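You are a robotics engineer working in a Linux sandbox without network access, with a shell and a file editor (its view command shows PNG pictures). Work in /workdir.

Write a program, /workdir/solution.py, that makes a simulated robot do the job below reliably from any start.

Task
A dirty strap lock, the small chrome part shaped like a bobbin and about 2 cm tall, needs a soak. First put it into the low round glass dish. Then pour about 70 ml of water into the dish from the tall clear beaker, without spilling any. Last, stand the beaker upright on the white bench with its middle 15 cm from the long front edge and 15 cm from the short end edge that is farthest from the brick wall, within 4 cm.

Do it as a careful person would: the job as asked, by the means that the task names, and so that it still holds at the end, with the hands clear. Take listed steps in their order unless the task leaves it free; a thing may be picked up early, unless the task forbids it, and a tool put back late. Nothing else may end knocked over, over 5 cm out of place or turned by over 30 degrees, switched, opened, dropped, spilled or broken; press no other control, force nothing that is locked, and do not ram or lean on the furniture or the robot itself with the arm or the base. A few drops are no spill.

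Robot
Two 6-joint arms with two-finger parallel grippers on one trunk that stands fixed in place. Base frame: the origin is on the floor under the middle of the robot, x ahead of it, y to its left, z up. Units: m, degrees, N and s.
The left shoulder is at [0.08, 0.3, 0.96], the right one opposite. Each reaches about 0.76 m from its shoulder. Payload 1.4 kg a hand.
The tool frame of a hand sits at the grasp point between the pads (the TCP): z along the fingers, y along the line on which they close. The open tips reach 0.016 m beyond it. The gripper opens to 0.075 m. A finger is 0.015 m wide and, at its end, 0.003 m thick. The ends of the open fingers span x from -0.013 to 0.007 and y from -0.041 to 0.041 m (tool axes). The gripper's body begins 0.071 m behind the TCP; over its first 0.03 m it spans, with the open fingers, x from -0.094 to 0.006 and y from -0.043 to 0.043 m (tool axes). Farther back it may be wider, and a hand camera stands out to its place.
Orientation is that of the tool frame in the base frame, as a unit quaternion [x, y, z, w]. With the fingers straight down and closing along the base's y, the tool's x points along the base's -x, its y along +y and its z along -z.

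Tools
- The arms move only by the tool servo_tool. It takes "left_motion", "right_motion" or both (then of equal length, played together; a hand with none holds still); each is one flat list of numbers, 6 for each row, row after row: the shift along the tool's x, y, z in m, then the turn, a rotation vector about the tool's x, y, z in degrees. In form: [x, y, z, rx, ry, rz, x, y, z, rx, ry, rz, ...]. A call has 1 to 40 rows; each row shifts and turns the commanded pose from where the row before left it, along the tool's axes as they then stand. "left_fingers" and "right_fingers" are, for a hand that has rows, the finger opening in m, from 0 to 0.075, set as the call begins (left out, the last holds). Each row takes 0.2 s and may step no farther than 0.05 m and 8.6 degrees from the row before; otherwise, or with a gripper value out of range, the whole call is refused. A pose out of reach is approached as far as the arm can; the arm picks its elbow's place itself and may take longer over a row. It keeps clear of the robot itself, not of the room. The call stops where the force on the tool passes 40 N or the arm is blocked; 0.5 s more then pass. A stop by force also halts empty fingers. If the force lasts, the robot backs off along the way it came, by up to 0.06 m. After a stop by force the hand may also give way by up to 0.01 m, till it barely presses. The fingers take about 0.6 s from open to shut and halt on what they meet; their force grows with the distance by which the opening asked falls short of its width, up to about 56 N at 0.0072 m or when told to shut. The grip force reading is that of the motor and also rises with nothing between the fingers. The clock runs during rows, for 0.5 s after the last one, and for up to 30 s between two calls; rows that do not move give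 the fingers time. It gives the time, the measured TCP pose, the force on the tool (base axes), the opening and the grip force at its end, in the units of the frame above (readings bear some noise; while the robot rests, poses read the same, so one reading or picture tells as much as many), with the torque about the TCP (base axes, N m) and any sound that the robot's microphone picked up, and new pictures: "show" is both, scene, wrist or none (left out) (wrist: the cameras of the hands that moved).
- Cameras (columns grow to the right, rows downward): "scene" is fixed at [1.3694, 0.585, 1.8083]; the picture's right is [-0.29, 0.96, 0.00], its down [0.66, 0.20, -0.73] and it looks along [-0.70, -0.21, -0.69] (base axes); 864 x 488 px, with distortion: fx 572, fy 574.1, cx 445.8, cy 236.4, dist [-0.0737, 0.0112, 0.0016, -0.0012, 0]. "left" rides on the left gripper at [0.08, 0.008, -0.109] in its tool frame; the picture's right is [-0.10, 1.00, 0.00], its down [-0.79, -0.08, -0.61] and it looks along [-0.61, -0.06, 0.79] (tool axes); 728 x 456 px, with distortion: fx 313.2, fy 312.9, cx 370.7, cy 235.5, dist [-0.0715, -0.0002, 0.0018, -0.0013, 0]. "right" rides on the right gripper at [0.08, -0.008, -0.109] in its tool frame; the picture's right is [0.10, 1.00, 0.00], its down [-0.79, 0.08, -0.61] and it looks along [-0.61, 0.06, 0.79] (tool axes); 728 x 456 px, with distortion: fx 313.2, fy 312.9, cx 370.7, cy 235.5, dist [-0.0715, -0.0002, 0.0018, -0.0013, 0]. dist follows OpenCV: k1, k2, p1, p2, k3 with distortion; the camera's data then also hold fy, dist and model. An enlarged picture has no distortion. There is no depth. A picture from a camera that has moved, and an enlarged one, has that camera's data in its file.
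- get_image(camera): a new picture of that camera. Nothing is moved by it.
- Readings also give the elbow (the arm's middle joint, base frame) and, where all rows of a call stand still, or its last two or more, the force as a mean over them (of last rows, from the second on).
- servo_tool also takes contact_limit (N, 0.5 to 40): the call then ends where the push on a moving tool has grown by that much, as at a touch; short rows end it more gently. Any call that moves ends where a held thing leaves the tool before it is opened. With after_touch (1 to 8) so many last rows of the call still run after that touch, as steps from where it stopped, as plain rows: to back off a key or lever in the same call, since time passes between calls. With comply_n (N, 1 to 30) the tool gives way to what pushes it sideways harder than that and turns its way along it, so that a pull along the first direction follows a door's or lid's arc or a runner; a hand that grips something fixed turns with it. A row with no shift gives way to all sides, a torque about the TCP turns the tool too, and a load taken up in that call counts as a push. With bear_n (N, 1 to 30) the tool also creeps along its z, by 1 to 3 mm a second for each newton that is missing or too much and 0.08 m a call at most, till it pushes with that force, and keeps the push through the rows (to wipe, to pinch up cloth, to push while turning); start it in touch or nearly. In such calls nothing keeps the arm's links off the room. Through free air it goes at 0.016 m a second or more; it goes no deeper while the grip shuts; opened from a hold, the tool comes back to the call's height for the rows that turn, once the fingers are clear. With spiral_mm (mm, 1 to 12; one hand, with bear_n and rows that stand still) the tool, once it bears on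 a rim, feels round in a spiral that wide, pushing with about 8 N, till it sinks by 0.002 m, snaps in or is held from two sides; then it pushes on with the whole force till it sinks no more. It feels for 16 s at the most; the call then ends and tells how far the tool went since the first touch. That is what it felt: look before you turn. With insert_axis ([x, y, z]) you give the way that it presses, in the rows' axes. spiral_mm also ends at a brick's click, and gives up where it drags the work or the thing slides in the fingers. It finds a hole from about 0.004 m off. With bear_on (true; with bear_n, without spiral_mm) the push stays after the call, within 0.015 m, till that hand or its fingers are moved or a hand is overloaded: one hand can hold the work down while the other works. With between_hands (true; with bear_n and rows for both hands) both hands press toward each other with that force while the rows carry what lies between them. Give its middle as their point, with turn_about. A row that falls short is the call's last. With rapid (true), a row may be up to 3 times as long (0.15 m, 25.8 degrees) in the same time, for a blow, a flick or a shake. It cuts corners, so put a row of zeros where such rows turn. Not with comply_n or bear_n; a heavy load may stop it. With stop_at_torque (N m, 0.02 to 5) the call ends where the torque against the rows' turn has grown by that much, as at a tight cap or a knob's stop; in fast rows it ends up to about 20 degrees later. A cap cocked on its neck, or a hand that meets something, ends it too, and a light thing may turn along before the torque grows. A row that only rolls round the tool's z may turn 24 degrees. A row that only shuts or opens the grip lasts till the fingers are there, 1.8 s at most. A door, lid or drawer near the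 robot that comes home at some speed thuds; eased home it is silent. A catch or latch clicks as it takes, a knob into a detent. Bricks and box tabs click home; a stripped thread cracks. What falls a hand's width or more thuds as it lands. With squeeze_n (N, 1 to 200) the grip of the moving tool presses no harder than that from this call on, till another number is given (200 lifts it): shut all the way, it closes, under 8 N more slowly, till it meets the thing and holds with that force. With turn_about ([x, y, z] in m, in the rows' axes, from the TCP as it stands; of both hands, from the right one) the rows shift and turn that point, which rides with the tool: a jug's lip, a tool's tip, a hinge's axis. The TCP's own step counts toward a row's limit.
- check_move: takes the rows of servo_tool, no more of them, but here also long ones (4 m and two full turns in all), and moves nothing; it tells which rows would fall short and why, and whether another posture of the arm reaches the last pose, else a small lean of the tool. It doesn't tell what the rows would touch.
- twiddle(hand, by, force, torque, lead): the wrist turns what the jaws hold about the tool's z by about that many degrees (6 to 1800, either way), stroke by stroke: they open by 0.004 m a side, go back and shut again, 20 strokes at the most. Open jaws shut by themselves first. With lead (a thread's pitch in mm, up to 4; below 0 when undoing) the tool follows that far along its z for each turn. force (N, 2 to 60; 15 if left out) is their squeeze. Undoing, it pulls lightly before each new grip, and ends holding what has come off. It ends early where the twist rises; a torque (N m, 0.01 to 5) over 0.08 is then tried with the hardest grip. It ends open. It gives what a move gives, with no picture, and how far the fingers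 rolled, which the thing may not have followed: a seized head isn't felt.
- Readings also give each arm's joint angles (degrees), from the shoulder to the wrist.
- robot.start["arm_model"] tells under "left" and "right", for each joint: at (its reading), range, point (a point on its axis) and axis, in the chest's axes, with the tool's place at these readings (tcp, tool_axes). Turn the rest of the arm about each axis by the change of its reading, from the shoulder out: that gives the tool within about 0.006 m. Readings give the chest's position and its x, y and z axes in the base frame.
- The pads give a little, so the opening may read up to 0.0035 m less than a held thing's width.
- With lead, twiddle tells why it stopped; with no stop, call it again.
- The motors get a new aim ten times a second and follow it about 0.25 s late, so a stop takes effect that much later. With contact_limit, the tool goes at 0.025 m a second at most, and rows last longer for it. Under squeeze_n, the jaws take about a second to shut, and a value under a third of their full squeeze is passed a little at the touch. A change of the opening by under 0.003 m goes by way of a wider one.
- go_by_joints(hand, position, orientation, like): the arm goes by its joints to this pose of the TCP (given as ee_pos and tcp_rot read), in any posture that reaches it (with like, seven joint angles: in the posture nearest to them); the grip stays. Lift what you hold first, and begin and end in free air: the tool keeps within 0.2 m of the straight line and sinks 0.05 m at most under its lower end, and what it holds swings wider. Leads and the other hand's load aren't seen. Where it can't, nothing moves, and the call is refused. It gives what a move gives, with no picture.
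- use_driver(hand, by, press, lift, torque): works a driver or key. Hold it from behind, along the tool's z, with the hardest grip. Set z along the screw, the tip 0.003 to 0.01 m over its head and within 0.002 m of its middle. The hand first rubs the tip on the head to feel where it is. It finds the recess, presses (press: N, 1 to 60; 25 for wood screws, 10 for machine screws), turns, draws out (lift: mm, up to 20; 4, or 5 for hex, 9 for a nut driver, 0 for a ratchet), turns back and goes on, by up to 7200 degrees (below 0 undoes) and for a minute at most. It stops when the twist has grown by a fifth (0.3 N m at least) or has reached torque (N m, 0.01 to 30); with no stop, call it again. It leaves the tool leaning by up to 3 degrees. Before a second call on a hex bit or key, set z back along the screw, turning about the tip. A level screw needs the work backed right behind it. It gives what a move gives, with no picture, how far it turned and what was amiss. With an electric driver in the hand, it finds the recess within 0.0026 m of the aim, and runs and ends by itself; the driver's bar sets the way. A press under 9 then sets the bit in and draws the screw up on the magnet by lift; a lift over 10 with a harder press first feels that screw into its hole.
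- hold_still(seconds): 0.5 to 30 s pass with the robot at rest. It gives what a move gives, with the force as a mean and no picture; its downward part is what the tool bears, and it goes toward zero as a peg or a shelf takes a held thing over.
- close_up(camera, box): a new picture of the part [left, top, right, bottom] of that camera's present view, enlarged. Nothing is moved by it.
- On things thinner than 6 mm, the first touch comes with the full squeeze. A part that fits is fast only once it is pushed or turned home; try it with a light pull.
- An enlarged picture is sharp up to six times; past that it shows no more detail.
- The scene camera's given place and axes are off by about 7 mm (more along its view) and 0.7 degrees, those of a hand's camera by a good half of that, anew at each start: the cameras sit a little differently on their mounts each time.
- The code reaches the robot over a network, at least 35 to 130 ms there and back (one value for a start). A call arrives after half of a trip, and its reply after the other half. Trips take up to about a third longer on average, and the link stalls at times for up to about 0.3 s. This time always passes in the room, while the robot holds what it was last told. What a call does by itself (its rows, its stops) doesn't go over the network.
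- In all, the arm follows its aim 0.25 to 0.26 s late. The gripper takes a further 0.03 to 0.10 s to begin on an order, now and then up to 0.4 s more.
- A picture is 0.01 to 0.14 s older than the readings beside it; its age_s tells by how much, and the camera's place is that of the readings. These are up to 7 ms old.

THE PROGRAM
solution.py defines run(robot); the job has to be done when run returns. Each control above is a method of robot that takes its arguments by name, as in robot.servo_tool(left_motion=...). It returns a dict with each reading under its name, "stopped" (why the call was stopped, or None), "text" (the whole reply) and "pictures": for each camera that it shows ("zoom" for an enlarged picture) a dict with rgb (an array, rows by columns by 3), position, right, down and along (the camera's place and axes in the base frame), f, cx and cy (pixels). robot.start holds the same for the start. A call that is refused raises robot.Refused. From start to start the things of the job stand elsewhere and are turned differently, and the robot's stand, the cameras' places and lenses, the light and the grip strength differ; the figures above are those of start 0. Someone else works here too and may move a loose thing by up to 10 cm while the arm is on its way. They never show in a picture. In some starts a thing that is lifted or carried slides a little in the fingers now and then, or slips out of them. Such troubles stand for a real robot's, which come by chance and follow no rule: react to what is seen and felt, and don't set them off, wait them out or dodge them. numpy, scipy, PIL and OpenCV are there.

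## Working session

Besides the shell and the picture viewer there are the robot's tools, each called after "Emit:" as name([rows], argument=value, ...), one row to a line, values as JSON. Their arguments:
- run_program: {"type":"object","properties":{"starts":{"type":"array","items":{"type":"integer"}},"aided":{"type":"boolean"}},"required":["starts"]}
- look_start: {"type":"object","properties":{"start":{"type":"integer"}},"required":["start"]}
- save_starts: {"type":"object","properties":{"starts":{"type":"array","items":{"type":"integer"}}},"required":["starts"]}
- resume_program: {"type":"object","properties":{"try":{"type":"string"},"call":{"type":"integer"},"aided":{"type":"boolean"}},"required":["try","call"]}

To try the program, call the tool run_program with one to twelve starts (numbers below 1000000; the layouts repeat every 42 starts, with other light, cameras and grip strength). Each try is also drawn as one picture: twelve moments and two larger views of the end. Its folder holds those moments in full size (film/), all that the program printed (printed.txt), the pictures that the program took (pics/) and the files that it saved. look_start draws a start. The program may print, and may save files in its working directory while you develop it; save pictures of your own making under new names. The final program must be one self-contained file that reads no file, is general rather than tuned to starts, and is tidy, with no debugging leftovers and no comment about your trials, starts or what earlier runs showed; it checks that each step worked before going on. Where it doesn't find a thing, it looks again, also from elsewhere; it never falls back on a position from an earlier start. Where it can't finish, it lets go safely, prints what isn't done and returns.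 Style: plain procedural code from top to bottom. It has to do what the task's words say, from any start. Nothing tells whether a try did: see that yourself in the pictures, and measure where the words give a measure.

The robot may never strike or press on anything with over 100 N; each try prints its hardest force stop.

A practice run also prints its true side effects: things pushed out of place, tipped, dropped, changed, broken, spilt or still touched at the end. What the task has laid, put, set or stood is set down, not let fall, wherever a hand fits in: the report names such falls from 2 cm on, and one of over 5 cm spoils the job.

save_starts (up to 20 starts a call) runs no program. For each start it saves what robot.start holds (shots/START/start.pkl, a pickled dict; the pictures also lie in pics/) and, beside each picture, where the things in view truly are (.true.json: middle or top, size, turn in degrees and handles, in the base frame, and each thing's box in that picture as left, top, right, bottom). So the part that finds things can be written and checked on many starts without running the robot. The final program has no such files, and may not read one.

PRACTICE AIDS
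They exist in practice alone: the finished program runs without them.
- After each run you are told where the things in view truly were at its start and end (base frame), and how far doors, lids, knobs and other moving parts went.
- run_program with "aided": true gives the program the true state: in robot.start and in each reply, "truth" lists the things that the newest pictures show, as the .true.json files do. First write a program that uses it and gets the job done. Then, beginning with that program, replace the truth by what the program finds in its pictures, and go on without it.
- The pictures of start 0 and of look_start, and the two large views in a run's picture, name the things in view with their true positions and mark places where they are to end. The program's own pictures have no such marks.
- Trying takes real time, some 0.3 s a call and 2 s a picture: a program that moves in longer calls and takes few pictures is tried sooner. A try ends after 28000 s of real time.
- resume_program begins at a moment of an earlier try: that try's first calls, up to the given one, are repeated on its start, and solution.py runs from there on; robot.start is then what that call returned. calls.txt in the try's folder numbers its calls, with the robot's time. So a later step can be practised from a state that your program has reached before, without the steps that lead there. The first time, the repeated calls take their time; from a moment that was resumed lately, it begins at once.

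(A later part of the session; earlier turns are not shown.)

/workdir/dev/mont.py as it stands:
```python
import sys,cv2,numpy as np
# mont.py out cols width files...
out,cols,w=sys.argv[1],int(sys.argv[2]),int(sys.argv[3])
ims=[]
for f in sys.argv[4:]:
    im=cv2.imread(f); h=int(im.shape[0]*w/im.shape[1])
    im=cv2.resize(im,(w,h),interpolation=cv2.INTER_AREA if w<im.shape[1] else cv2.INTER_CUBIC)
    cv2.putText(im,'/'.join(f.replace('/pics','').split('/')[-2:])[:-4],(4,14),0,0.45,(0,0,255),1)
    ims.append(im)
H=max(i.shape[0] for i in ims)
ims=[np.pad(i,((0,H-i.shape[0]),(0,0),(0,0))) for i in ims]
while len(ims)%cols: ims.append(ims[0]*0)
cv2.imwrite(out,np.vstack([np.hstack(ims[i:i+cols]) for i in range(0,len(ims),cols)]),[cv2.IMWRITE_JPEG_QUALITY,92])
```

View /workdir/dev/m.jpg

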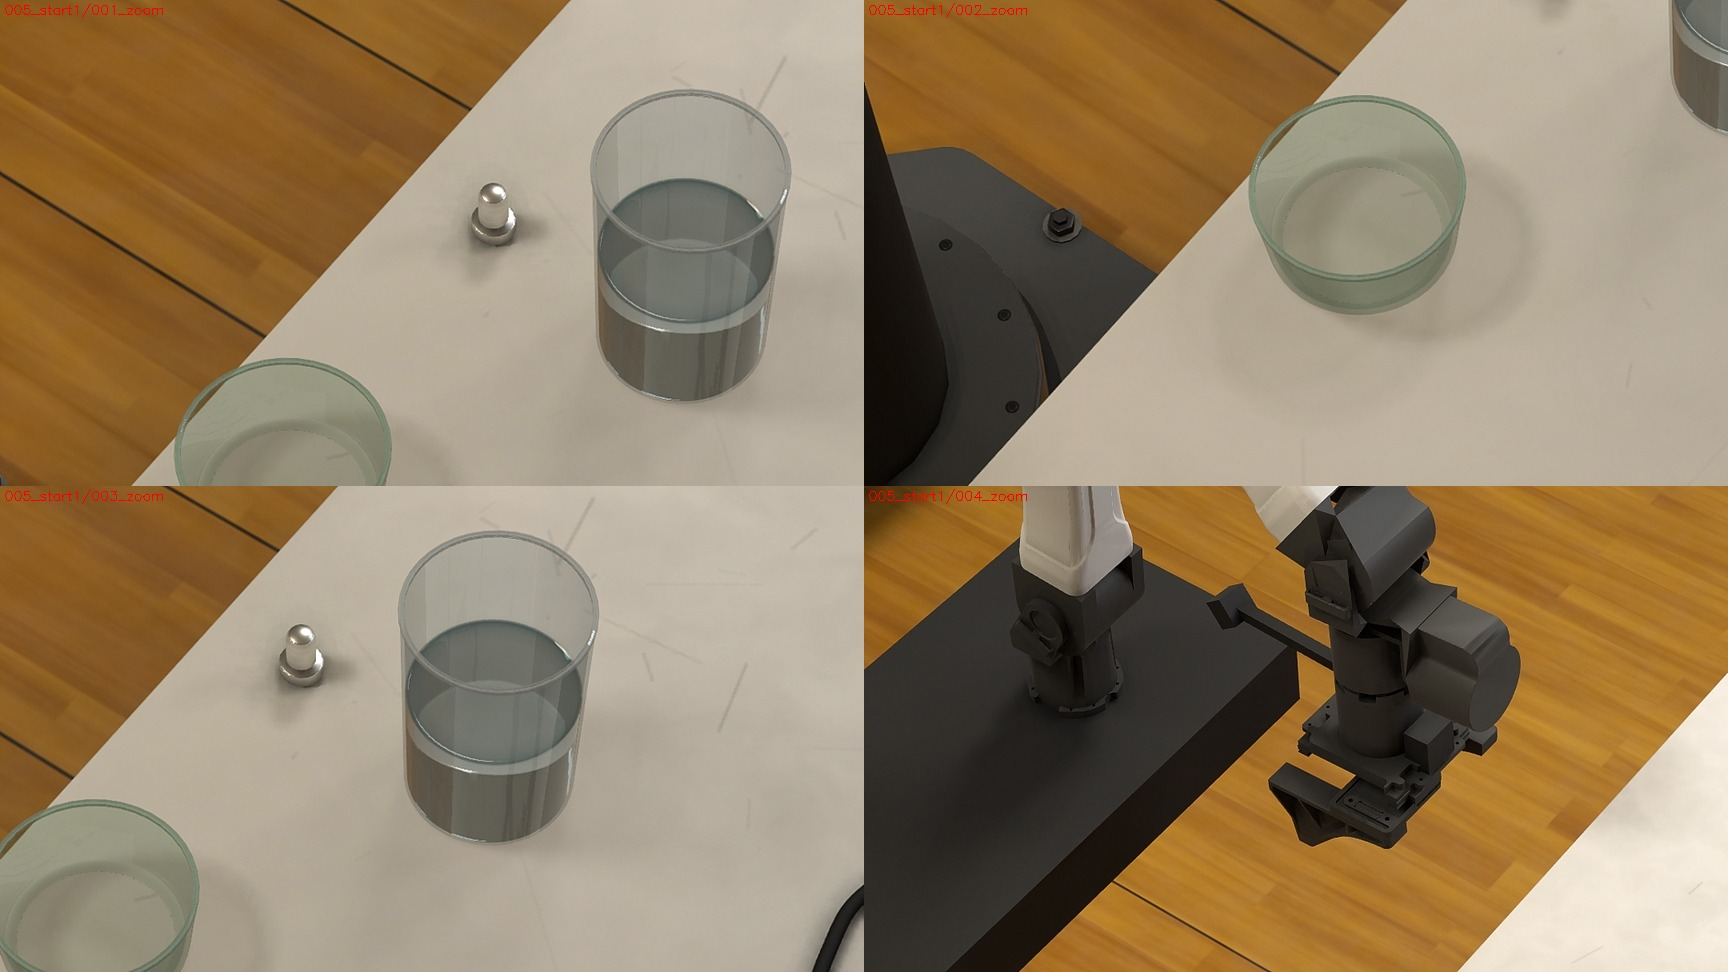

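```bash
cd /workdir && cat > dev/kin.py <<'E'
import numpy as np
from scipy.spatial.transform import Rotation as Rot
UP=np.array([0,0,1.0])
TURRET={'left':np.array([0.06,0.3,0.96]),'right':np.array([0.06,-0.3,0.96])}
OFF,UPPER,FORE,BEND,WRIST=0.02,0.264,0.2522,np.radians(13.77),0.074
WT=np.array([0.044,0,0.166])
LO=np.radians([-140,-86,20,-86,-86,-110]); HI=np.radians([140,116,173,86,86,110])
def fk(hand,q):
    Rz=Rot.from_euler('z',q[0]).as_matrix()
    a=q[1]; b=q[1]+q[2]-BEND; c=q[1]+q[2]+q[3]
    d=lambda t: np.array([np.sin(t),0,np.cos(t)])
    W=TURRET[hand]+Rz@(np.array([OFF,0,0])+UPPER*d(a)+FORE*d(b)+WRIST*d(c))
    R=Rot.from_euler('ZYX',[q[0],c,q[4]]).as_matrix()@Rot.from_euler('z',q[5]).as_matrix()
    return W+R@WT,R
def ik(hand,p,R):
    W=p-R@WT-TURRET[hand]
    q0=np.arctan2(W[1],W[0])
    M=Rot.from_euler('z',-q0).as_matrix()@R
    q4=-np.arcsin(M[1,2]); c=np.arctan2(M[0,2],M[2,2])%(2*np.pi); q5=np.arctan2(M[1,0],M[1,1])
    r=np.hypot(W[0],W[1])-OFF-WRIST*np.sin(c); h=W[2]-WRIST*np.cos(c)
    k=(r*r+h*h-UPPER**2-FORE**2)/(2*UPPER*FORE)
    if abs(k)>1: return None
    e=np.arccos(k)
    q1=np.arctan2(r,h)-np.arctan2(FORE*np.sin(e),UPPER+FORE*np.cos(e))
    return np.array([q0,q1,e+BEND,c-q1-e-BEND,q4,q5])
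def toolR(az,pitch,roll=0):
    return Rot.from_euler('ZYZ',[az,90+pitch,roll],degrees=True).as_matrix()
def pose(r,hand):
    return np.array(r[hand+'_ee_pos']),Rot.from_quat(r[hand+'_tcp_rot']).as_matrix()
def rows_of(poses):
    out=[]
    for (p0,R0),(p1,R1) in zip(poses[:-1],poses[1:]):
        out.append(np.r_[R0.T@(p1-p0),Rot.from_matrix(R0.T@R1).as_rotvec(degrees=True)])
    return np.array(out)
def line(a,b,step=0.03,turn=6):
    rv=Rot.from_matrix(a[1].T@b[1]).as_rotvec()
    n=int(max(1,np.ceil(np.linalg.norm(b[0]-a[0])/step),np.ceil(np.degrees(np.linalg.norm(rv))/turn)))
    return [(a[0]+(b[0]-a[0])*t,a[1]@Rot.from_rotvec(rv*t).as_matrix()) for t in np.arange(1,n+1)/n]
class Arm:
    def __init__(s,robot):
        s.robot=robot; s.r=robot.start
        s.cmd={h:pose(s.r,h) for h in TURRET}
    def go(s,hand,*ways,step=0.03,turn=6,fingers=None,name='',**kw):
        P=[s.cmd[hand]]
        for w in ways: P+=line(P[-1],w,step,turn)
        rows=rows_of(P)
        for i in range(0,len(rows),40):
            a=dict(kw); a[hand+'_motion']=[float(x) for x in rows[i:i+40].ravel()]
            if fingers is not None: a[hand+'_fingers']=fingers
            if i+40<len(rows): a.pop('show',None)
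            s.r=s.robot.servo_tool(**a)
            if s.r['stopped'] or 'out of reach' in s.r['text']: break
        p,R=pose(s.r,hand)
        print(f"{name:10s} t={s.r['t']} p={p} err={np.round((p-P[-1][0])*1000,1)} rot={np.round(Rot.from_matrix(R@P[-1][1].T).as_rotvec(degrees=True),1)} F={s.r[hand+'_force']} gap={s.r[hand+'_finger_gap']} g={s.r[hand+'_gripper_force']} q={s.r[hand+'_joint angles']}",s.r['stopped'] or '',[l for l in s.r['text'].split('\n') if not l.startswith(('left_','right_','chest','t:')) and 'allow a turn' not in l])
        s.cmd[hand]=(p,R) if s.r['stopped'] or 'out of reach' in s.r['text'] else P[-1]
        return s.r
def project(c,P):
    d=np.asarray(P)-c['position']; z=d@c['along']
    x=d@c['right']/z; y=d@c['down']/z
    if 'dist' in c:
        k1,k2,p1,p2,k3=c['dist']; r2=x*x+y*y; g=1+k1*r2+k2*r2*r2
        x,y=x*g+2*p1*x*y+p2*(r2+2*x*x),y*g+p1*(r2+2*y*y)+2*p2*x*y
    return np.stack([c['cx']+c['f']*x,c['cy']+c.get('fy',c['f'])*y],-1)
def zoom(robot,c,p,w,cam='scene'):
    u,v=project(c,p); H,W=c['rgb'].shape[:2]; h=w*H/W
    u=np.clip(u,w,W-w); v=np.clip(v,h,H-h)
    return robot.close_up(camera=cam,box=[int(u-w),int(v-h),int(u+w),int(v+h)])['pictures']['zoom']
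if __name__=='__main__':
    import pickle
    for s in (0,1,3,5):
        d=pickle.load(open(f'shots/{s}/start.pkl','rb'))
        for h in TURRET:
            p,R=pose(d,h); q=ik(h,p,R)
            print(np.round(np.degrees(q),1),d[h+'_joint angles'],np.abs(fk(h,q)[0]-p).max())
E
python3 dev/kin.py
cat > solution.py <<'E'
import sys; sys.path.insert(0,'/workdir/dev')
from kin import *
def run(robot):
    s=robot.start; c=s['pictures']['scene']
    T={t['name'].split()[0]:np.array(t.get('centre',t.get('top'))) for t in s['truth']}
    A=Arm(robot)
    h='left'
    p,R=A.cmd[h]
    A.go(h,(np.array([p[0],p[1],1.02]),R),name='up')
    A.go(h,(np.array([0.40,0.3,1.15]),toolR(0,45)),name='ready',show='wrist')
    A.go(h,(np.array([0.45,0.2,1.15]),toolR(-20,45)),name='ready',show='wrist')
    # shape views
    P=np.array([0.5,0.25,1.2])
    v=c['position']-P; v/=np.linalg.norm(v)
    z=np.cross(UP,v); z/=np.linalg.norm(z); z*=np.sign(z[0])
    R=np.stack([-v,np.cross(z,-v),z],1)
    A.go(h,(P,R),name='top'); zoom(robot,c,P-0.1*z,140)
    R2=R@Rot.from_euler('z',-90,degrees=True).as_matrix()
    print(np.degrees(ik(h,P,R2)))
    A.go(h,(P,R2),name='side'); zoom(robot,c,P-0.1*z,140)
    A.go(h,(np.array([0.45,0.2,1.15]),toolR(-20,45)),name='ready')
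    L=T['chrome']; az=np.degrees(np.arctan2(*(L-TURRET[h])[[1,0]]))
    R=toolR(az,65)
    A.go(h,(L-R[:,2]*0.12,R),name='look',show='both')
    A.go(h,(L-R[:,2]*0.06,R),name='look',show='wrist',fingers=0.04)
    A.go(h,(L-R[:,2]*0.03,R),name='look',show='wrist',fingers=0.0)
    zoom(robot,c,L,72)
    A.go(h,(L-R[:,2]*0.15,R),name='look')
    # camera touch
    R=toolR(0,15)
    A.go(h,(np.array([0.68,0.3,1.15]),R),name='far',show='wrist')
    A.go(h,(np.array([0.68,0.3,1.04]),R),name='far',show='wrist')
    for i in range(9):
        A.go(h,(np.array([0.68,0.3,1.03-0.007*i]),R),name='down')
    zoom(robot,c,np.array([0.58,0.3,0.98]),72)
    A.go(h,(np.array([0.68,0.3,1.1]),R),name='far')
    R=toolR(0,60)
    A.go(h,(np.array([0.58,0.3,1.0]),R),name='tip')
    for i in range(8):
        A.go(h,(np.array([0.58,0.3,0.975-0.005*i]),R),name='down')
    A.go(h,(np.array([0.58,0.3,1.0]),R),name='tip')
    A.go(h,(np.array([0.58,0.3,0.93]),R),name='tip',contact_limit=4,step=0.004)
    A.go(h,(np.array([0.58,0.3,1.0]),R),name='tip')
    A.go(h,(np.array([0.40,0.3,1.15]),toolR(0,45)),name='ready')
E
```

```text
[ 0.2 26.6 93.4 59.9 -0.5  0.2] [-0.2, 26.7, 0.0, 93.3, 59.9, 90.4, -0.3] 1.1102230246251565e-16
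[ 0.1 26.7 93.4 59.7 -0.3 -0.3] [0.0, 26.7, 0.0, 93.4, 59.8, 89.6, -0.3] 1.1102230246251565e-16
[  0.3   7.4 117.4  55.9  -0.3   0.2] [-0.3, 7.4, 0.0, 117.3, 56.0, 90.3, -0.2] 1.6653345369377348e-16
[ -0.2   7.9 118.4  53.4  -0.5  -0.4] [-0.2, 7.9, 0.0, 118.4, 53.5, 89.5, -0.4] 1.6653345369377348e-16
[36.2  1.4 90.8 87.5 -0.5 36. ] [-36.2, 1.4, 0.0, 90.8, 87.6, 90.5, -36.0] 5.551115123125783e-17
[-16.4  26.3  94.5  60.1  -0.3 -17. ] [-16.4, 26.3, 0.0, 94.4, 60.2, 89.6, -17.0] 2.220446049250313e-16
[ 0.   4.7 87.5 86.7  0.   0.1] [0.0, 4.8, 0.0, 87.3, 86.9, 90.0, -0.1] 0.0
[-36.2   1.5  90.8  87.5  -0.1 -35.9] [-36.2, 1.4, 0.0, 90.8, 87.6, 89.8, -36.0] 2.220446049250313e-16
```

Emit:
run_program(starts=[1], aided=true)

```text
start 1: the program ran to its end; ended at 49 s after 39 calls; force stops 0; side effects: none; picture: runs/006_start1/film.png
truly, at the start (base frame, m): chrome strap lock middle [0.524, 0.079, 0.952], turned 35.0 degrees; glass cleaning dish middle [0.534, -0.067, 0.958], turned -114.0 degrees; beaker of water middle [0.613, 0.08, 0.995], turned -156.0 degrees; bench front strip top [0.615, 0.18, 0.94], turned 0.0 degrees
truly, at the end (base frame, m): chrome strap lock middle [0.524, 0.079, 0.952], turned 35.0 degrees; glass cleaning dish middle [0.534, -0.067, 0.958], turned -114.0 degrees; beaker of water middle [0.613, 0.08, 0.995], turned -156.0 degrees; bench front strip top [0.615, 0.18, 0.94], turned 0.0 degrees
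truly, parts that move: amplifier volume knob turns from 0 (shut) to 300 (open) degrees: 0 at the start, 0 to 0 on the way, 0 at the end; amplifier gain knob turns from 0 (shut) to 300 (open) degrees: 150 at the start, 150 to 150 on the way, 150 at the end; tuner input socket turns from 0 (shut) to 360 (open) degrees: 0 at the start, 0 to 0 on the way, 0 at the end; tuner power key slides from 0 (shut) to 2 (open) mm: -0 at the start, -0 to -0 on the way, -0 at the end; amplifier power key slides from 0 (shut) to 2 (open) mm: -0 at the start, -0 to -0 on the way, -0 at the end; tuner battery lid turns from 0 (shut) to 110 (open) degrees: -0 at the start, -0 to -0 on the way, -0 at the end
.3 q=[0.1, 29.2, 0.0, 72.8, 3.9, 90.3, -0.3]  []
tip        t=37.2 p=[0.5772 0.2991 1.0046] err=[-2.8 -0.9  4.6] rot=[ 0.2 -0.5  0.2] F=[-12.0, 0.3, -5.7] gap=0.0 g=39.3 q=[0.2, 40.7, 0.0, 46.0, 62.8, 90.3, 0.2]  []
down       t=38.1 p=[0.577  0.2996 0.9735] err=[-3.  -0.4 -1.5] rot=[0.2 0.3 0.2] F=[8.7, -0.9, 2.2] gap=0.0 g=39.6 q=[0.2, 39.3, 0.0, 55.4, 55.7, 90.4, 0.2]  []
down       t=39.0 p=[0.578  0.2995 0.9706] err=[-2.  -0.5  0.6] rot=[0.3 0.1 0.3] F=[2.7, -0.2, 1.5] gap=0.0 g=39.3 q=[0.2, 39.3, 0.0, 56.2, 54.7, 90.4, 0.2]  []
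down       t=39.8 p=[0.5779 0.2987 0.9653] err=[-2.1 -1.3  0.3] rot=[0.3 0.2 0.2] F=[4.6, 0.7, 1.4] gap=0.0 g=39.3 q=[0.3, 39.1, 0.0, 57.6, 53.5, 90.4, 0.2]  []
down       t=40.6 p=[0.578  0.2991 0.9589] err=[-2.  -0.9 -1.1] rot=[0.3 0.3 0.2] F=[4.8, -0.7, 2.4] gap=0.0 g=39.1 q=[0.2, 39.0, 0.0, 59.2, 52.0, 90.4, 0.2]  []
down       t=41.5 p=[0.5789 0.2989 0.9553] err=[-1.1 -1.1  0.3] rot=[0.3 0.1 0.2] F=[6.3, -0.3, 2.4] gap=0.0 g=38.6 q=[0.2, 38.9, 0.0, 60.3, 50.9, 90.4, 0.2]  []
down       t=42.3 p=[0.5782 0.299  0.95  ] err=[-1.8 -1.   0. ] rot=[0.2 0.3 0.2] F=[3.7, 0.1, 1.2] gap=0.0 g=39.3 q=[0.2, 38.8, 0.0, 61.6, 49.8, 90.4, 0.2]  []
down       t=43.1 p=[0.5782 0.2993 0.9496] err=[-1.8 -0.7  4.6] rot=[ 0.2 -0.2  0.2] F=[5.9, -0.7, 3.7] gap=0.0 g=39.1 q=[0.2, 38.2, 0.0, 62.8, 48.7, 90.4, 0.2]  []
down       t=43.9 p=[0.578  0.2991 0.9491] err=[-2.  -0.9  9.1] rot=[ 0.2 -0.7  0.2] F=[4.8, -0.3, 4.6] gap=0.0 g=39.1 q=[0.2, 37.6, 0.0, 64.1, 47.5, 90.4, 0.2]  []
tip        t=45.1 p=[0.5777 0.2998 1.0046] err=[-2.3 -0.2  4.6] rot=[ 0.2 -0.7  0.2] F=[-9.6, 0.4, -5.2] gap=0.0 g=38.7 q=[0.1, 40.4, 0.0, 46.7, 62.2, 90.4, 0.2]  []
tip        t=46.2 p=[0.5778 0.2999 1.0041] err=[-2.2 -0.1 74.1] rot=[ 0.3 -0.4  0.2] F=[7.4, -0.2, 4.0] gap=0.0 g=39.4 q=[0.1, 40.9, 0.0, 45.8, 62.9, 90.4, 0.2] stopped in row 2 (left hand): the force on the tool changed by as much as was asked; the commanded pose now lies on the row's line, as far along as the tool got ["stopped in row 2 (left hand): the force on the tool changed by as much as was asked; the commanded pose now lies on the row's line, as far along as the tool got"]
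tip        t=47.0 p=[0.5794 0.2998 1.0051] err=[-0.6 -0.2  5.1] rot=[ 0.1 -0.1  0.1] F=[-5.7, -0.3, -2.7] gap=0.0 g=39.0 q=[0.1, 42.1, 0.0, 43.4, 64.2, 90.2, 0.2]  []
ready      t=49.4 p=[0.4021 0.3001 1.1487] err=[ 2.1  0.1 -1.3] rot=[-0.1  0.3  0.1] F=[3.9, 0.9, 5.1] gap=0.0 g=39.7 q=[0.0, -7.2, 0.0, 80.3, 62.1, 89.9, 0.1]  []
```

```bash
cd /workdir && head -24 runs/006_start1/printed.txt | sed 's/gap=.*q=/q=/' | cut -c1-200; ls runs/006_start1/pics | grep png | tr '\n' ' '; python3 dev/mont.py dev/m.jpg 3 640 $(ls runs/006_start1/pics/*.png | grep -v 000_)
```

```text
up         t=1.6 p=[0.3024 0.3032 1.0172] err=[-0.3  0.8 -2.8] rot=[-0.   0.5  0. ] F=[-1.9, 0.0, -3.1] q=[-0.4, 4.5, 0.0, 91.6, 85.0, 90.3, -0.3]  []
ready      t=3.8 p=[0.4001 0.3022 1.1436] err=[ 0.1  2.2 -6.4] rot=[-0.   1.1  0.1] F=[1.4, -1.0, 0.5] q=[-0.6, -7.3, 0.0, 81.2, 62.2, 89.6, -0.3]  []
ready      t=5.3 p=[0.4468 0.2031 1.1474] err=[-3.2  3.1 -2.6] rot=[0.1 0.4 0.7] F=[-5.1, 2.3, -6.2] q=[12.6, 5.2, 0.0, 68.4, 62.1, 85.2, -4.8]  []
top        t=8.3 p=[0.4995 0.2514 1.2037] err=[-0.5  1.4  3.7] rot=[-0.3 -0.3 -0.4] F=[1.4, -0.4, 3.5] q=[27.4, 2.1, 0.0, 99.3, -11.3, 149.6, -45.6]  []
[-21.80110218  -8.83237103 110.1463727  -11.31400167 -54.30010774
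 -43.95163625]
side       t=12.1 p=[0.5013 0.2482 1.1987] err=[ 1.3 -1.8 -1.3] rot=[ 0.6  0.3 -0.1] F=[4.4, -1.4, 4.4] q=[22.1, -8.5, 0.0, 109.9, -11.3, 144.5, 43.4]  []
ready      t=16.0 p=[0.4495 0.201  1.151 ] err=[-0.5  1.   1. ] rot=[-0.1 -0.4  0.3] F=[0.0, 0.3, -0.3] q=[12.8, 5.6, 0.0, 67.5, 61.8, 85.2, -4.9]  []
look       t=17.6 p=[0.4779 0.1021 1.0565] err=[-0.3  1.3 -4.3] rot=[ 0.3  1.3 -0.2] F=[5.8, -1.8, 4.9] q=[25.2, 40.7, 0.0, 31.0, 84.5, 89.6, -0.2]  []
look       t=18.7 p=[0.4994 0.0908 1.0081] err=[-1.7  0.9  1.7] rot=[-0.1  0.3 -0.1] F=[-0.8, -0.3, 0.9] q=[25.4, 39.2, 0.0, 46.1, 70.0, 89.8, -0.1]  []
look       t=20.0 p=[0.5121 0.085  0.9837] err=[-0.5  0.5  4.5] rot=[-0.3 -0.3 -0. ] F=[-0.3, 0.4, 0.3] q=[25.4, 40.8, 0.0, 49.2, 64.6, 89.8, -0.1]  []
look       t=21.7 p=[0.4695 0.1058 1.0764] err=[  2.7  -0.5 -11.5] rot=[-0.2  0.1 -0.3] F=[7.6, -3.0, 4.2] q=[25.3, 39.6, 0.0, 27.9, 87.5, 89.7, -0.3]  ['left hand out of reach, approached as far as t
far        t=24.3 p=[0.6751 0.2981 1.1586] err=[-4.9 -1.9  8.6] rot=[ 0.4 -0.3  0.2] F=[-7.3, 0.1, -2.1] q=[0.4, 30.1, 0.0, 56.7, 17.9, 90.6, -0.3]  []
far        t=25.8 p=[0.6793 0.2983 1.0526] err=[-0.7 -1.7 12.6] rot=[ 0.3 -1.   0.1] F=[3.9, 0.3, 2.8] q=[0.3, 28.9, 0.0, 83.5, -8.4, 90.6, -0.3]  []
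down       t=26.6 p=[0.6779 0.2991 1.0392] err=[-2.1 -0.9  9.2] rot=[ 0.3 -0.5  0.1] F=[0.3, -0.7, 2.9] q=[0.2, 29.2, 0.0, 85.6, -10.3, 90.4, -0.3]  []
down       t=27.4 p=[0.6783 0.2996 1.0328] err=[-1.7 -0.4  9.8] rot=[ 0.4 -0.6  0.3] F=[0.7, -0.6, 0.5] q=[0.2, 29.6, 0.0, 86.6, -11.7, 90.4, -0.3]  []
down       t=28.3 p=[0.6784 0.2996 1.0267] err=[-1.6 -0.4 10.7] rot=[ 0.4 -0.7  0.2] F=[0.7, -0.6, 2.8] q=[0.2, 29.9, 0.0, 87.7, -13.2, 90.4, -0.3]  []
down       t=29.1 p=[0.6786 0.2997 1.0189] err=[-1.4 -0.3  9.9] rot=[ 0.3 -0.5  0.1] F=[0.6, -0.9, 1.5] q=[0.2, 30.4, 0.0, 88.7, -14.6, 90.4, -0.3]  []
down       t=29.9 p=[0.678  0.2995 1.0116] err=[-2.  -0.5  9.6] rot=[ 0.3 -0.5  0.1] F=[0.8, 0.1, 1.8] q=[0.2, 30.7, 0.0, 89.8, -16.1, 90.4, -0.3]  []
down       t=30.7 p=[0.6781 0.2996 1.0042] err=[-1.9 -0.4  9.2] rot=[ 0.3 -0.5  0.1] F=[1.4, -0.3, 2.6] q=[0.2, 31.2, 0.0, 90.8, -17.6, 90.4, -0.3]  []
down       t=31.6 p=[0.6795 0.2995 1.0026] err=[-0.5 -0.5 14.6] rot=[ 0.3 -1.1  0.1] F=[0.5, -1.1, 3.4] q=[0.2, 31.6, 0.0, 91.2, -18.9, 90.4, -0.3]  []
down       t=32.4 p=[0.6803 0.299  1.0046] err=[ 0.3 -1.  23.6] rot=[ 0.3 -2.   0.1] F=[3.0, -0.3, 6.6] q=[0.2, 31.5, 0.0, 91.6, -20.2, 90.5, -0.3]  []
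down       t=33.2 p=[0.6814 0.2992 1.0063] err=[ 1.4 -0.8 32.3] rot=[ 0.3 -2.9  0.1] F=[-1.4, -0.8, 6.0] q=[0.2, 31.6, 0.0, 92.0, -21.5, 90.4, -0.3]  []
far        t=35.0 p=[0.6796 0.2998 1.0901] err=[-0.4 -0.2 -9.9] rot=[0.4 0.9 0. ] F=[-7.0, -0.8, -4.2] q=[0.1, 29.2, 0.0, 72.8, 3.9, 90.3, -0.3]  []
000_left.png 000_right.png 000_scene.png 002_left.png 003_left.png 006_zoom.png 009_zoom.png 011_left.png 011_scene.png 012_left.png 013_left.png 014_zoom.png 016_left.png 018_left.png 029_zoom.png 
```

View /workdir/dev/m.jpg

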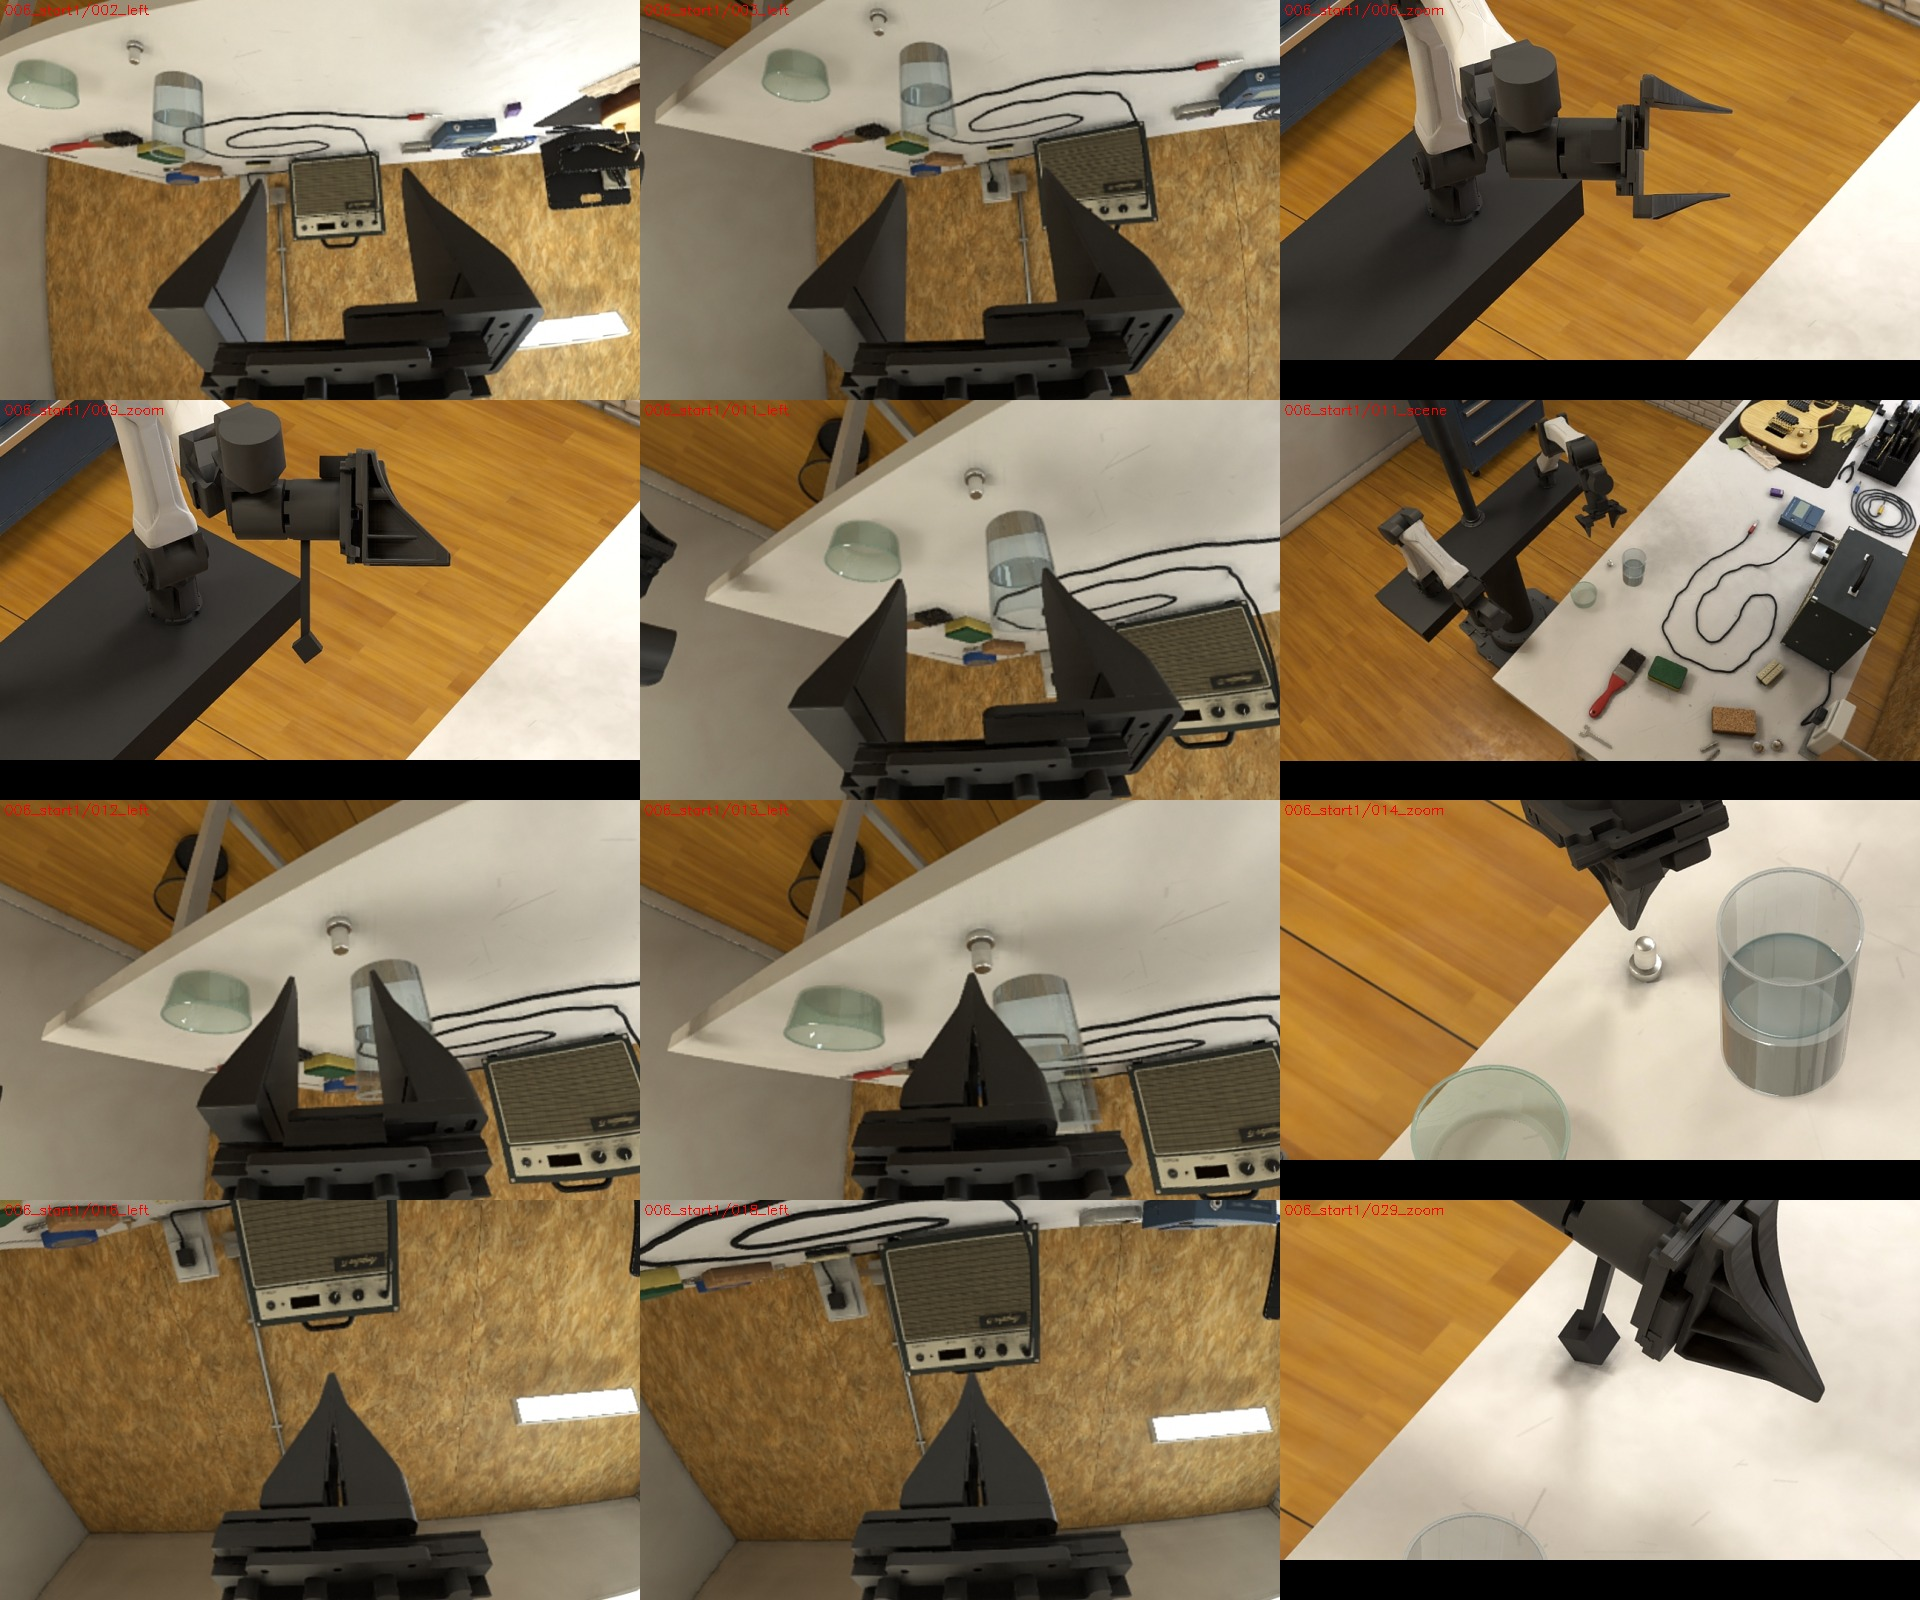

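```bash
cd /workdir && cat >> dev/kin.py <<'E'
def loadpic(path):
    import json,cv2
    c=json.load(open(path[:-4]+'.json'))
    for k in ('position','right','down','along'): c[k]=np.array(c[k])
    c['rgb']=cv2.imread(path)[:,:,::-1].copy()
    return c
E
cat > dev/t1.py <<'E'
from kin import *
import cv2
ims=[]
c=loadpic('runs/006_start1/pics/006_zoom.png')
P=np.array([0.5,0.25,1.2]); v=c['position']-P; v/=np.linalg.norm(v); z=np.cross(UP,v); z/=np.linalg.norm(z); z*=np.sign(z[0]); y=np.cross(z,-v)
for f in ('006','009'):
    c=loadpic(f'runs/006_start1/pics/{f}_zoom.png'); im=(255*(c['rgb'][:,:,::-1]/255)**0.6).astype(np.uint8).copy()
    for a in np.arange(-0.26,0.05,0.02):
        for b in np.arange(-0.12,0.13,0.02):
            u=project(c,P+a*z+b*y); cv2.circle(im,tuple(int(x) for x in u),3 if abs(a)+abs(b)<1e-6 else 1,(0,255,0),-1)
    ims.append(im[:456,:728])
t=np.linspace(0,2*np.pi,60)
for f in ('003','012'):
    c=loadpic(f'runs/006_start1/pics/{f}_left.png'); im=c['rgb'][:,:,::-1].copy()
    for x,yy,zz,r in ((.613,.08,.94,.035),(.613,.08,1.05,.035),(.534,-.067,.975,.04),(.524,.079,.94,.009),(.524,.079,.964,.002)):
        u=project(c,np.stack([x+r*np.cos(t),yy+r*np.sin(t),zz+0*t],1)); cv2.polylines(im,[u.astype(np.int32)],True,(0,0,255))
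    u=project(c,np.stack([0.48+0*t,-0.42+t/9,0.94+0*t],1)); cv2.polylines(im,[u.astype(np.int32)],False,(0,0,255))
    ims.append(im)
cv2.imwrite('dev/m.jpg',np.vstack([np.hstack(ims[:2]),np.hstack(ims[2:])]))
E
PYTHONPATH=dev python3 dev/t1.py
```

```text
Traceback (most recent call last):
  File "/workdir/dev/t1.py", line 2, in <module>
    import cv2
ModuleNotFoundError: No module named 'cv2'
```

View /workdir/dev/m.jpg

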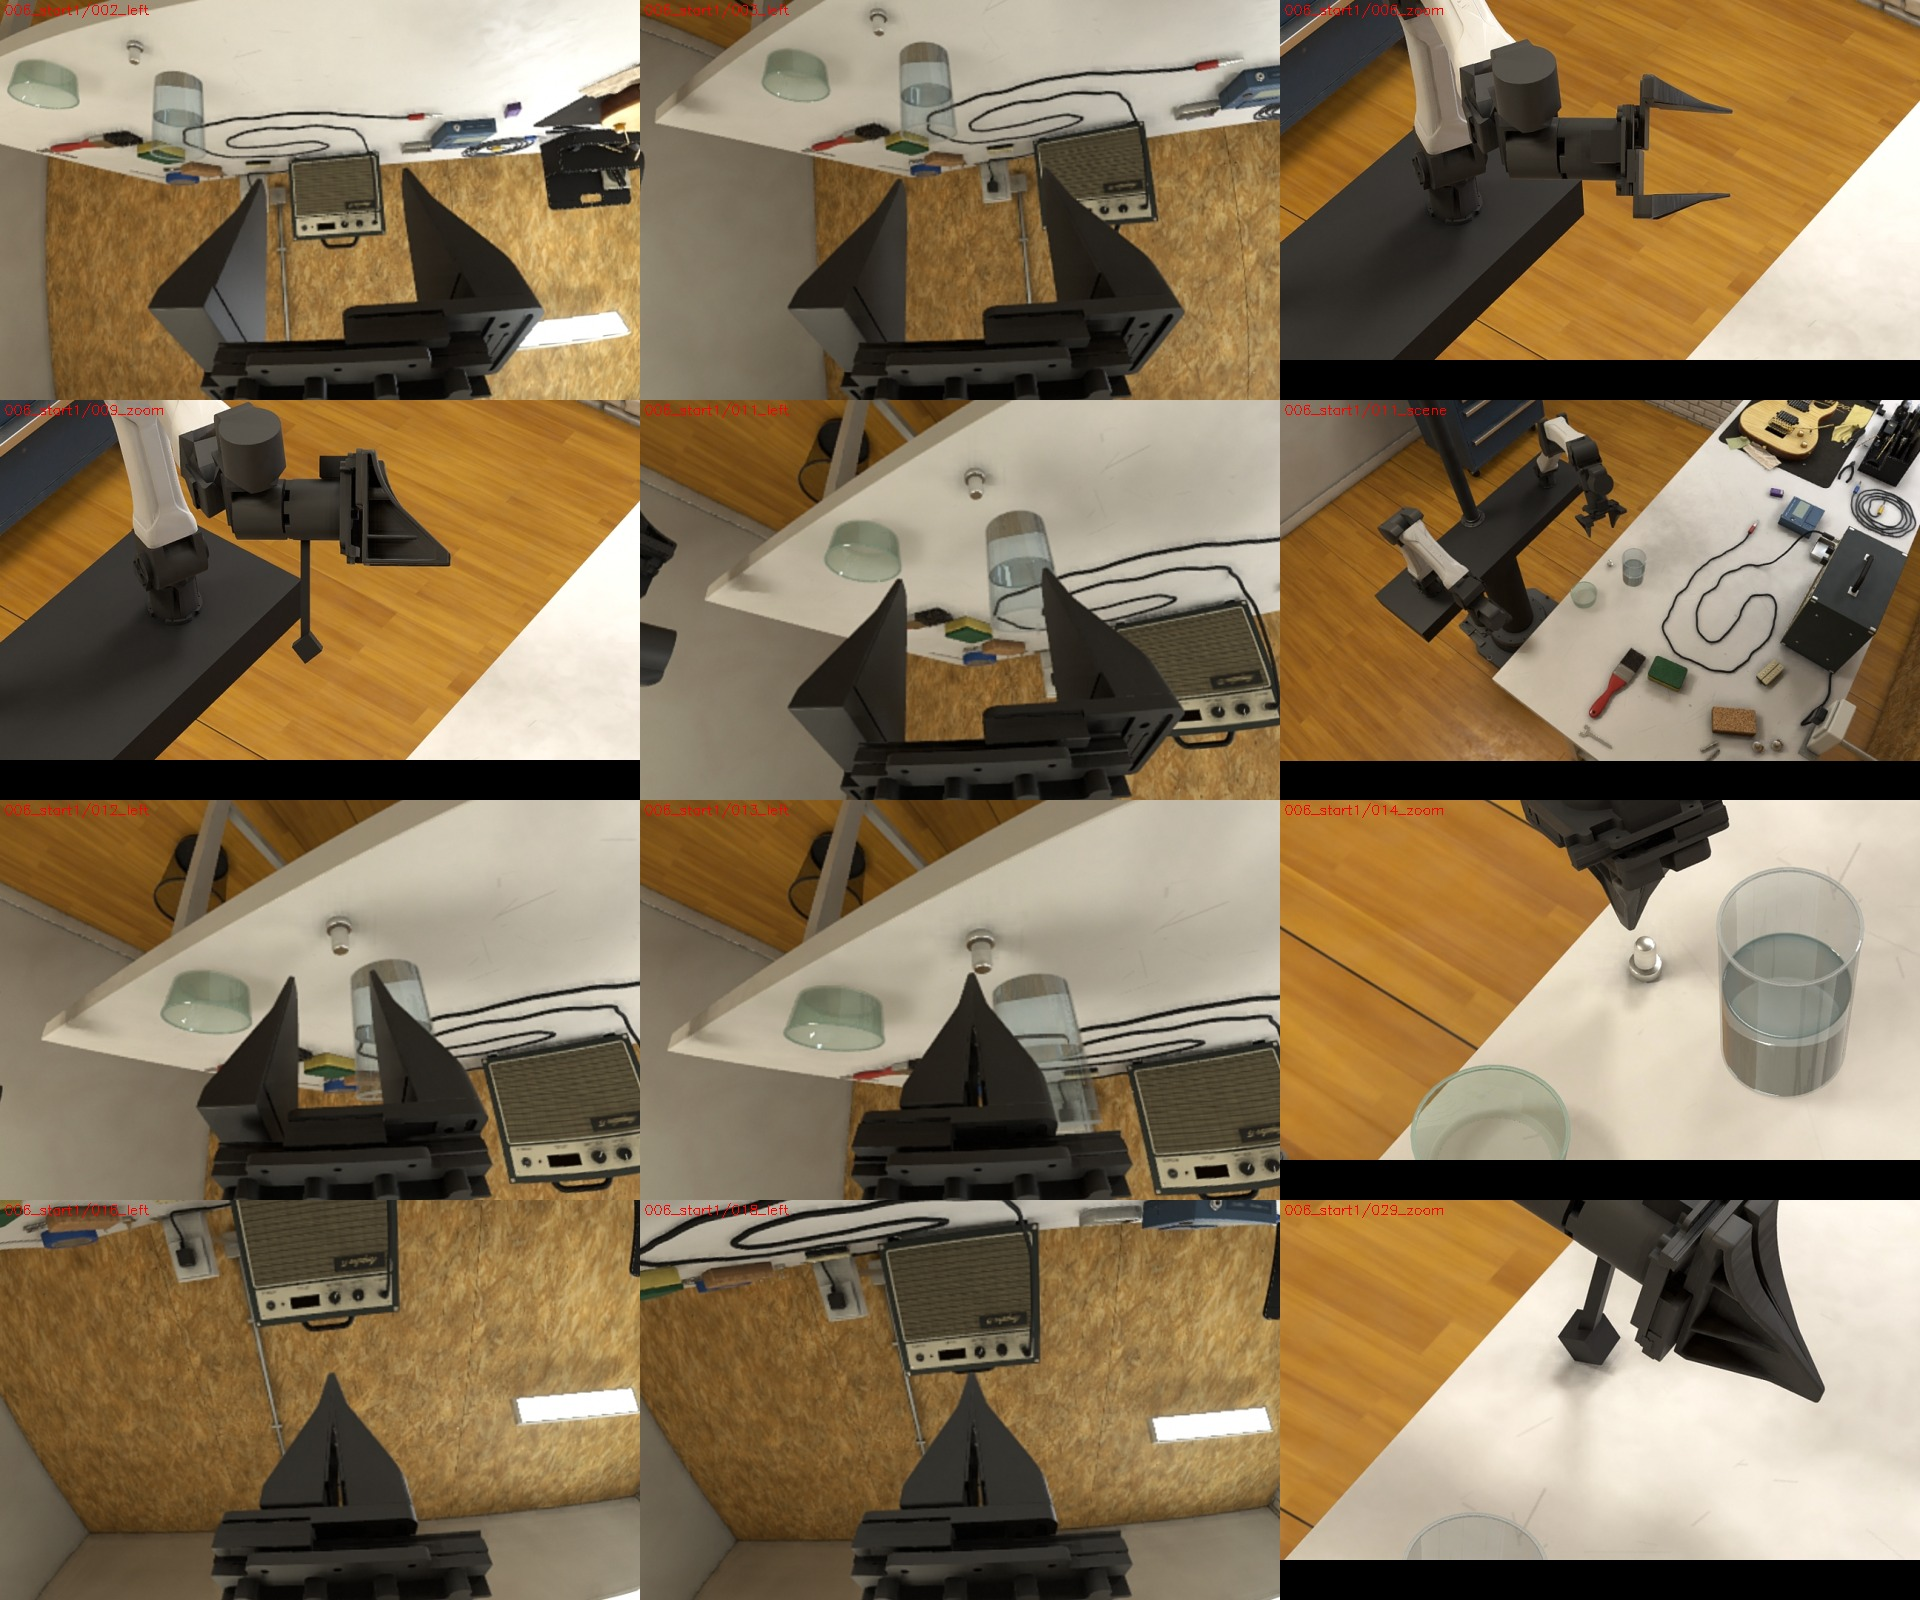

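```bash
cd /workdir && rm dev/m.jpg; python3 dev/t1.py
```

```text
(no output)
```

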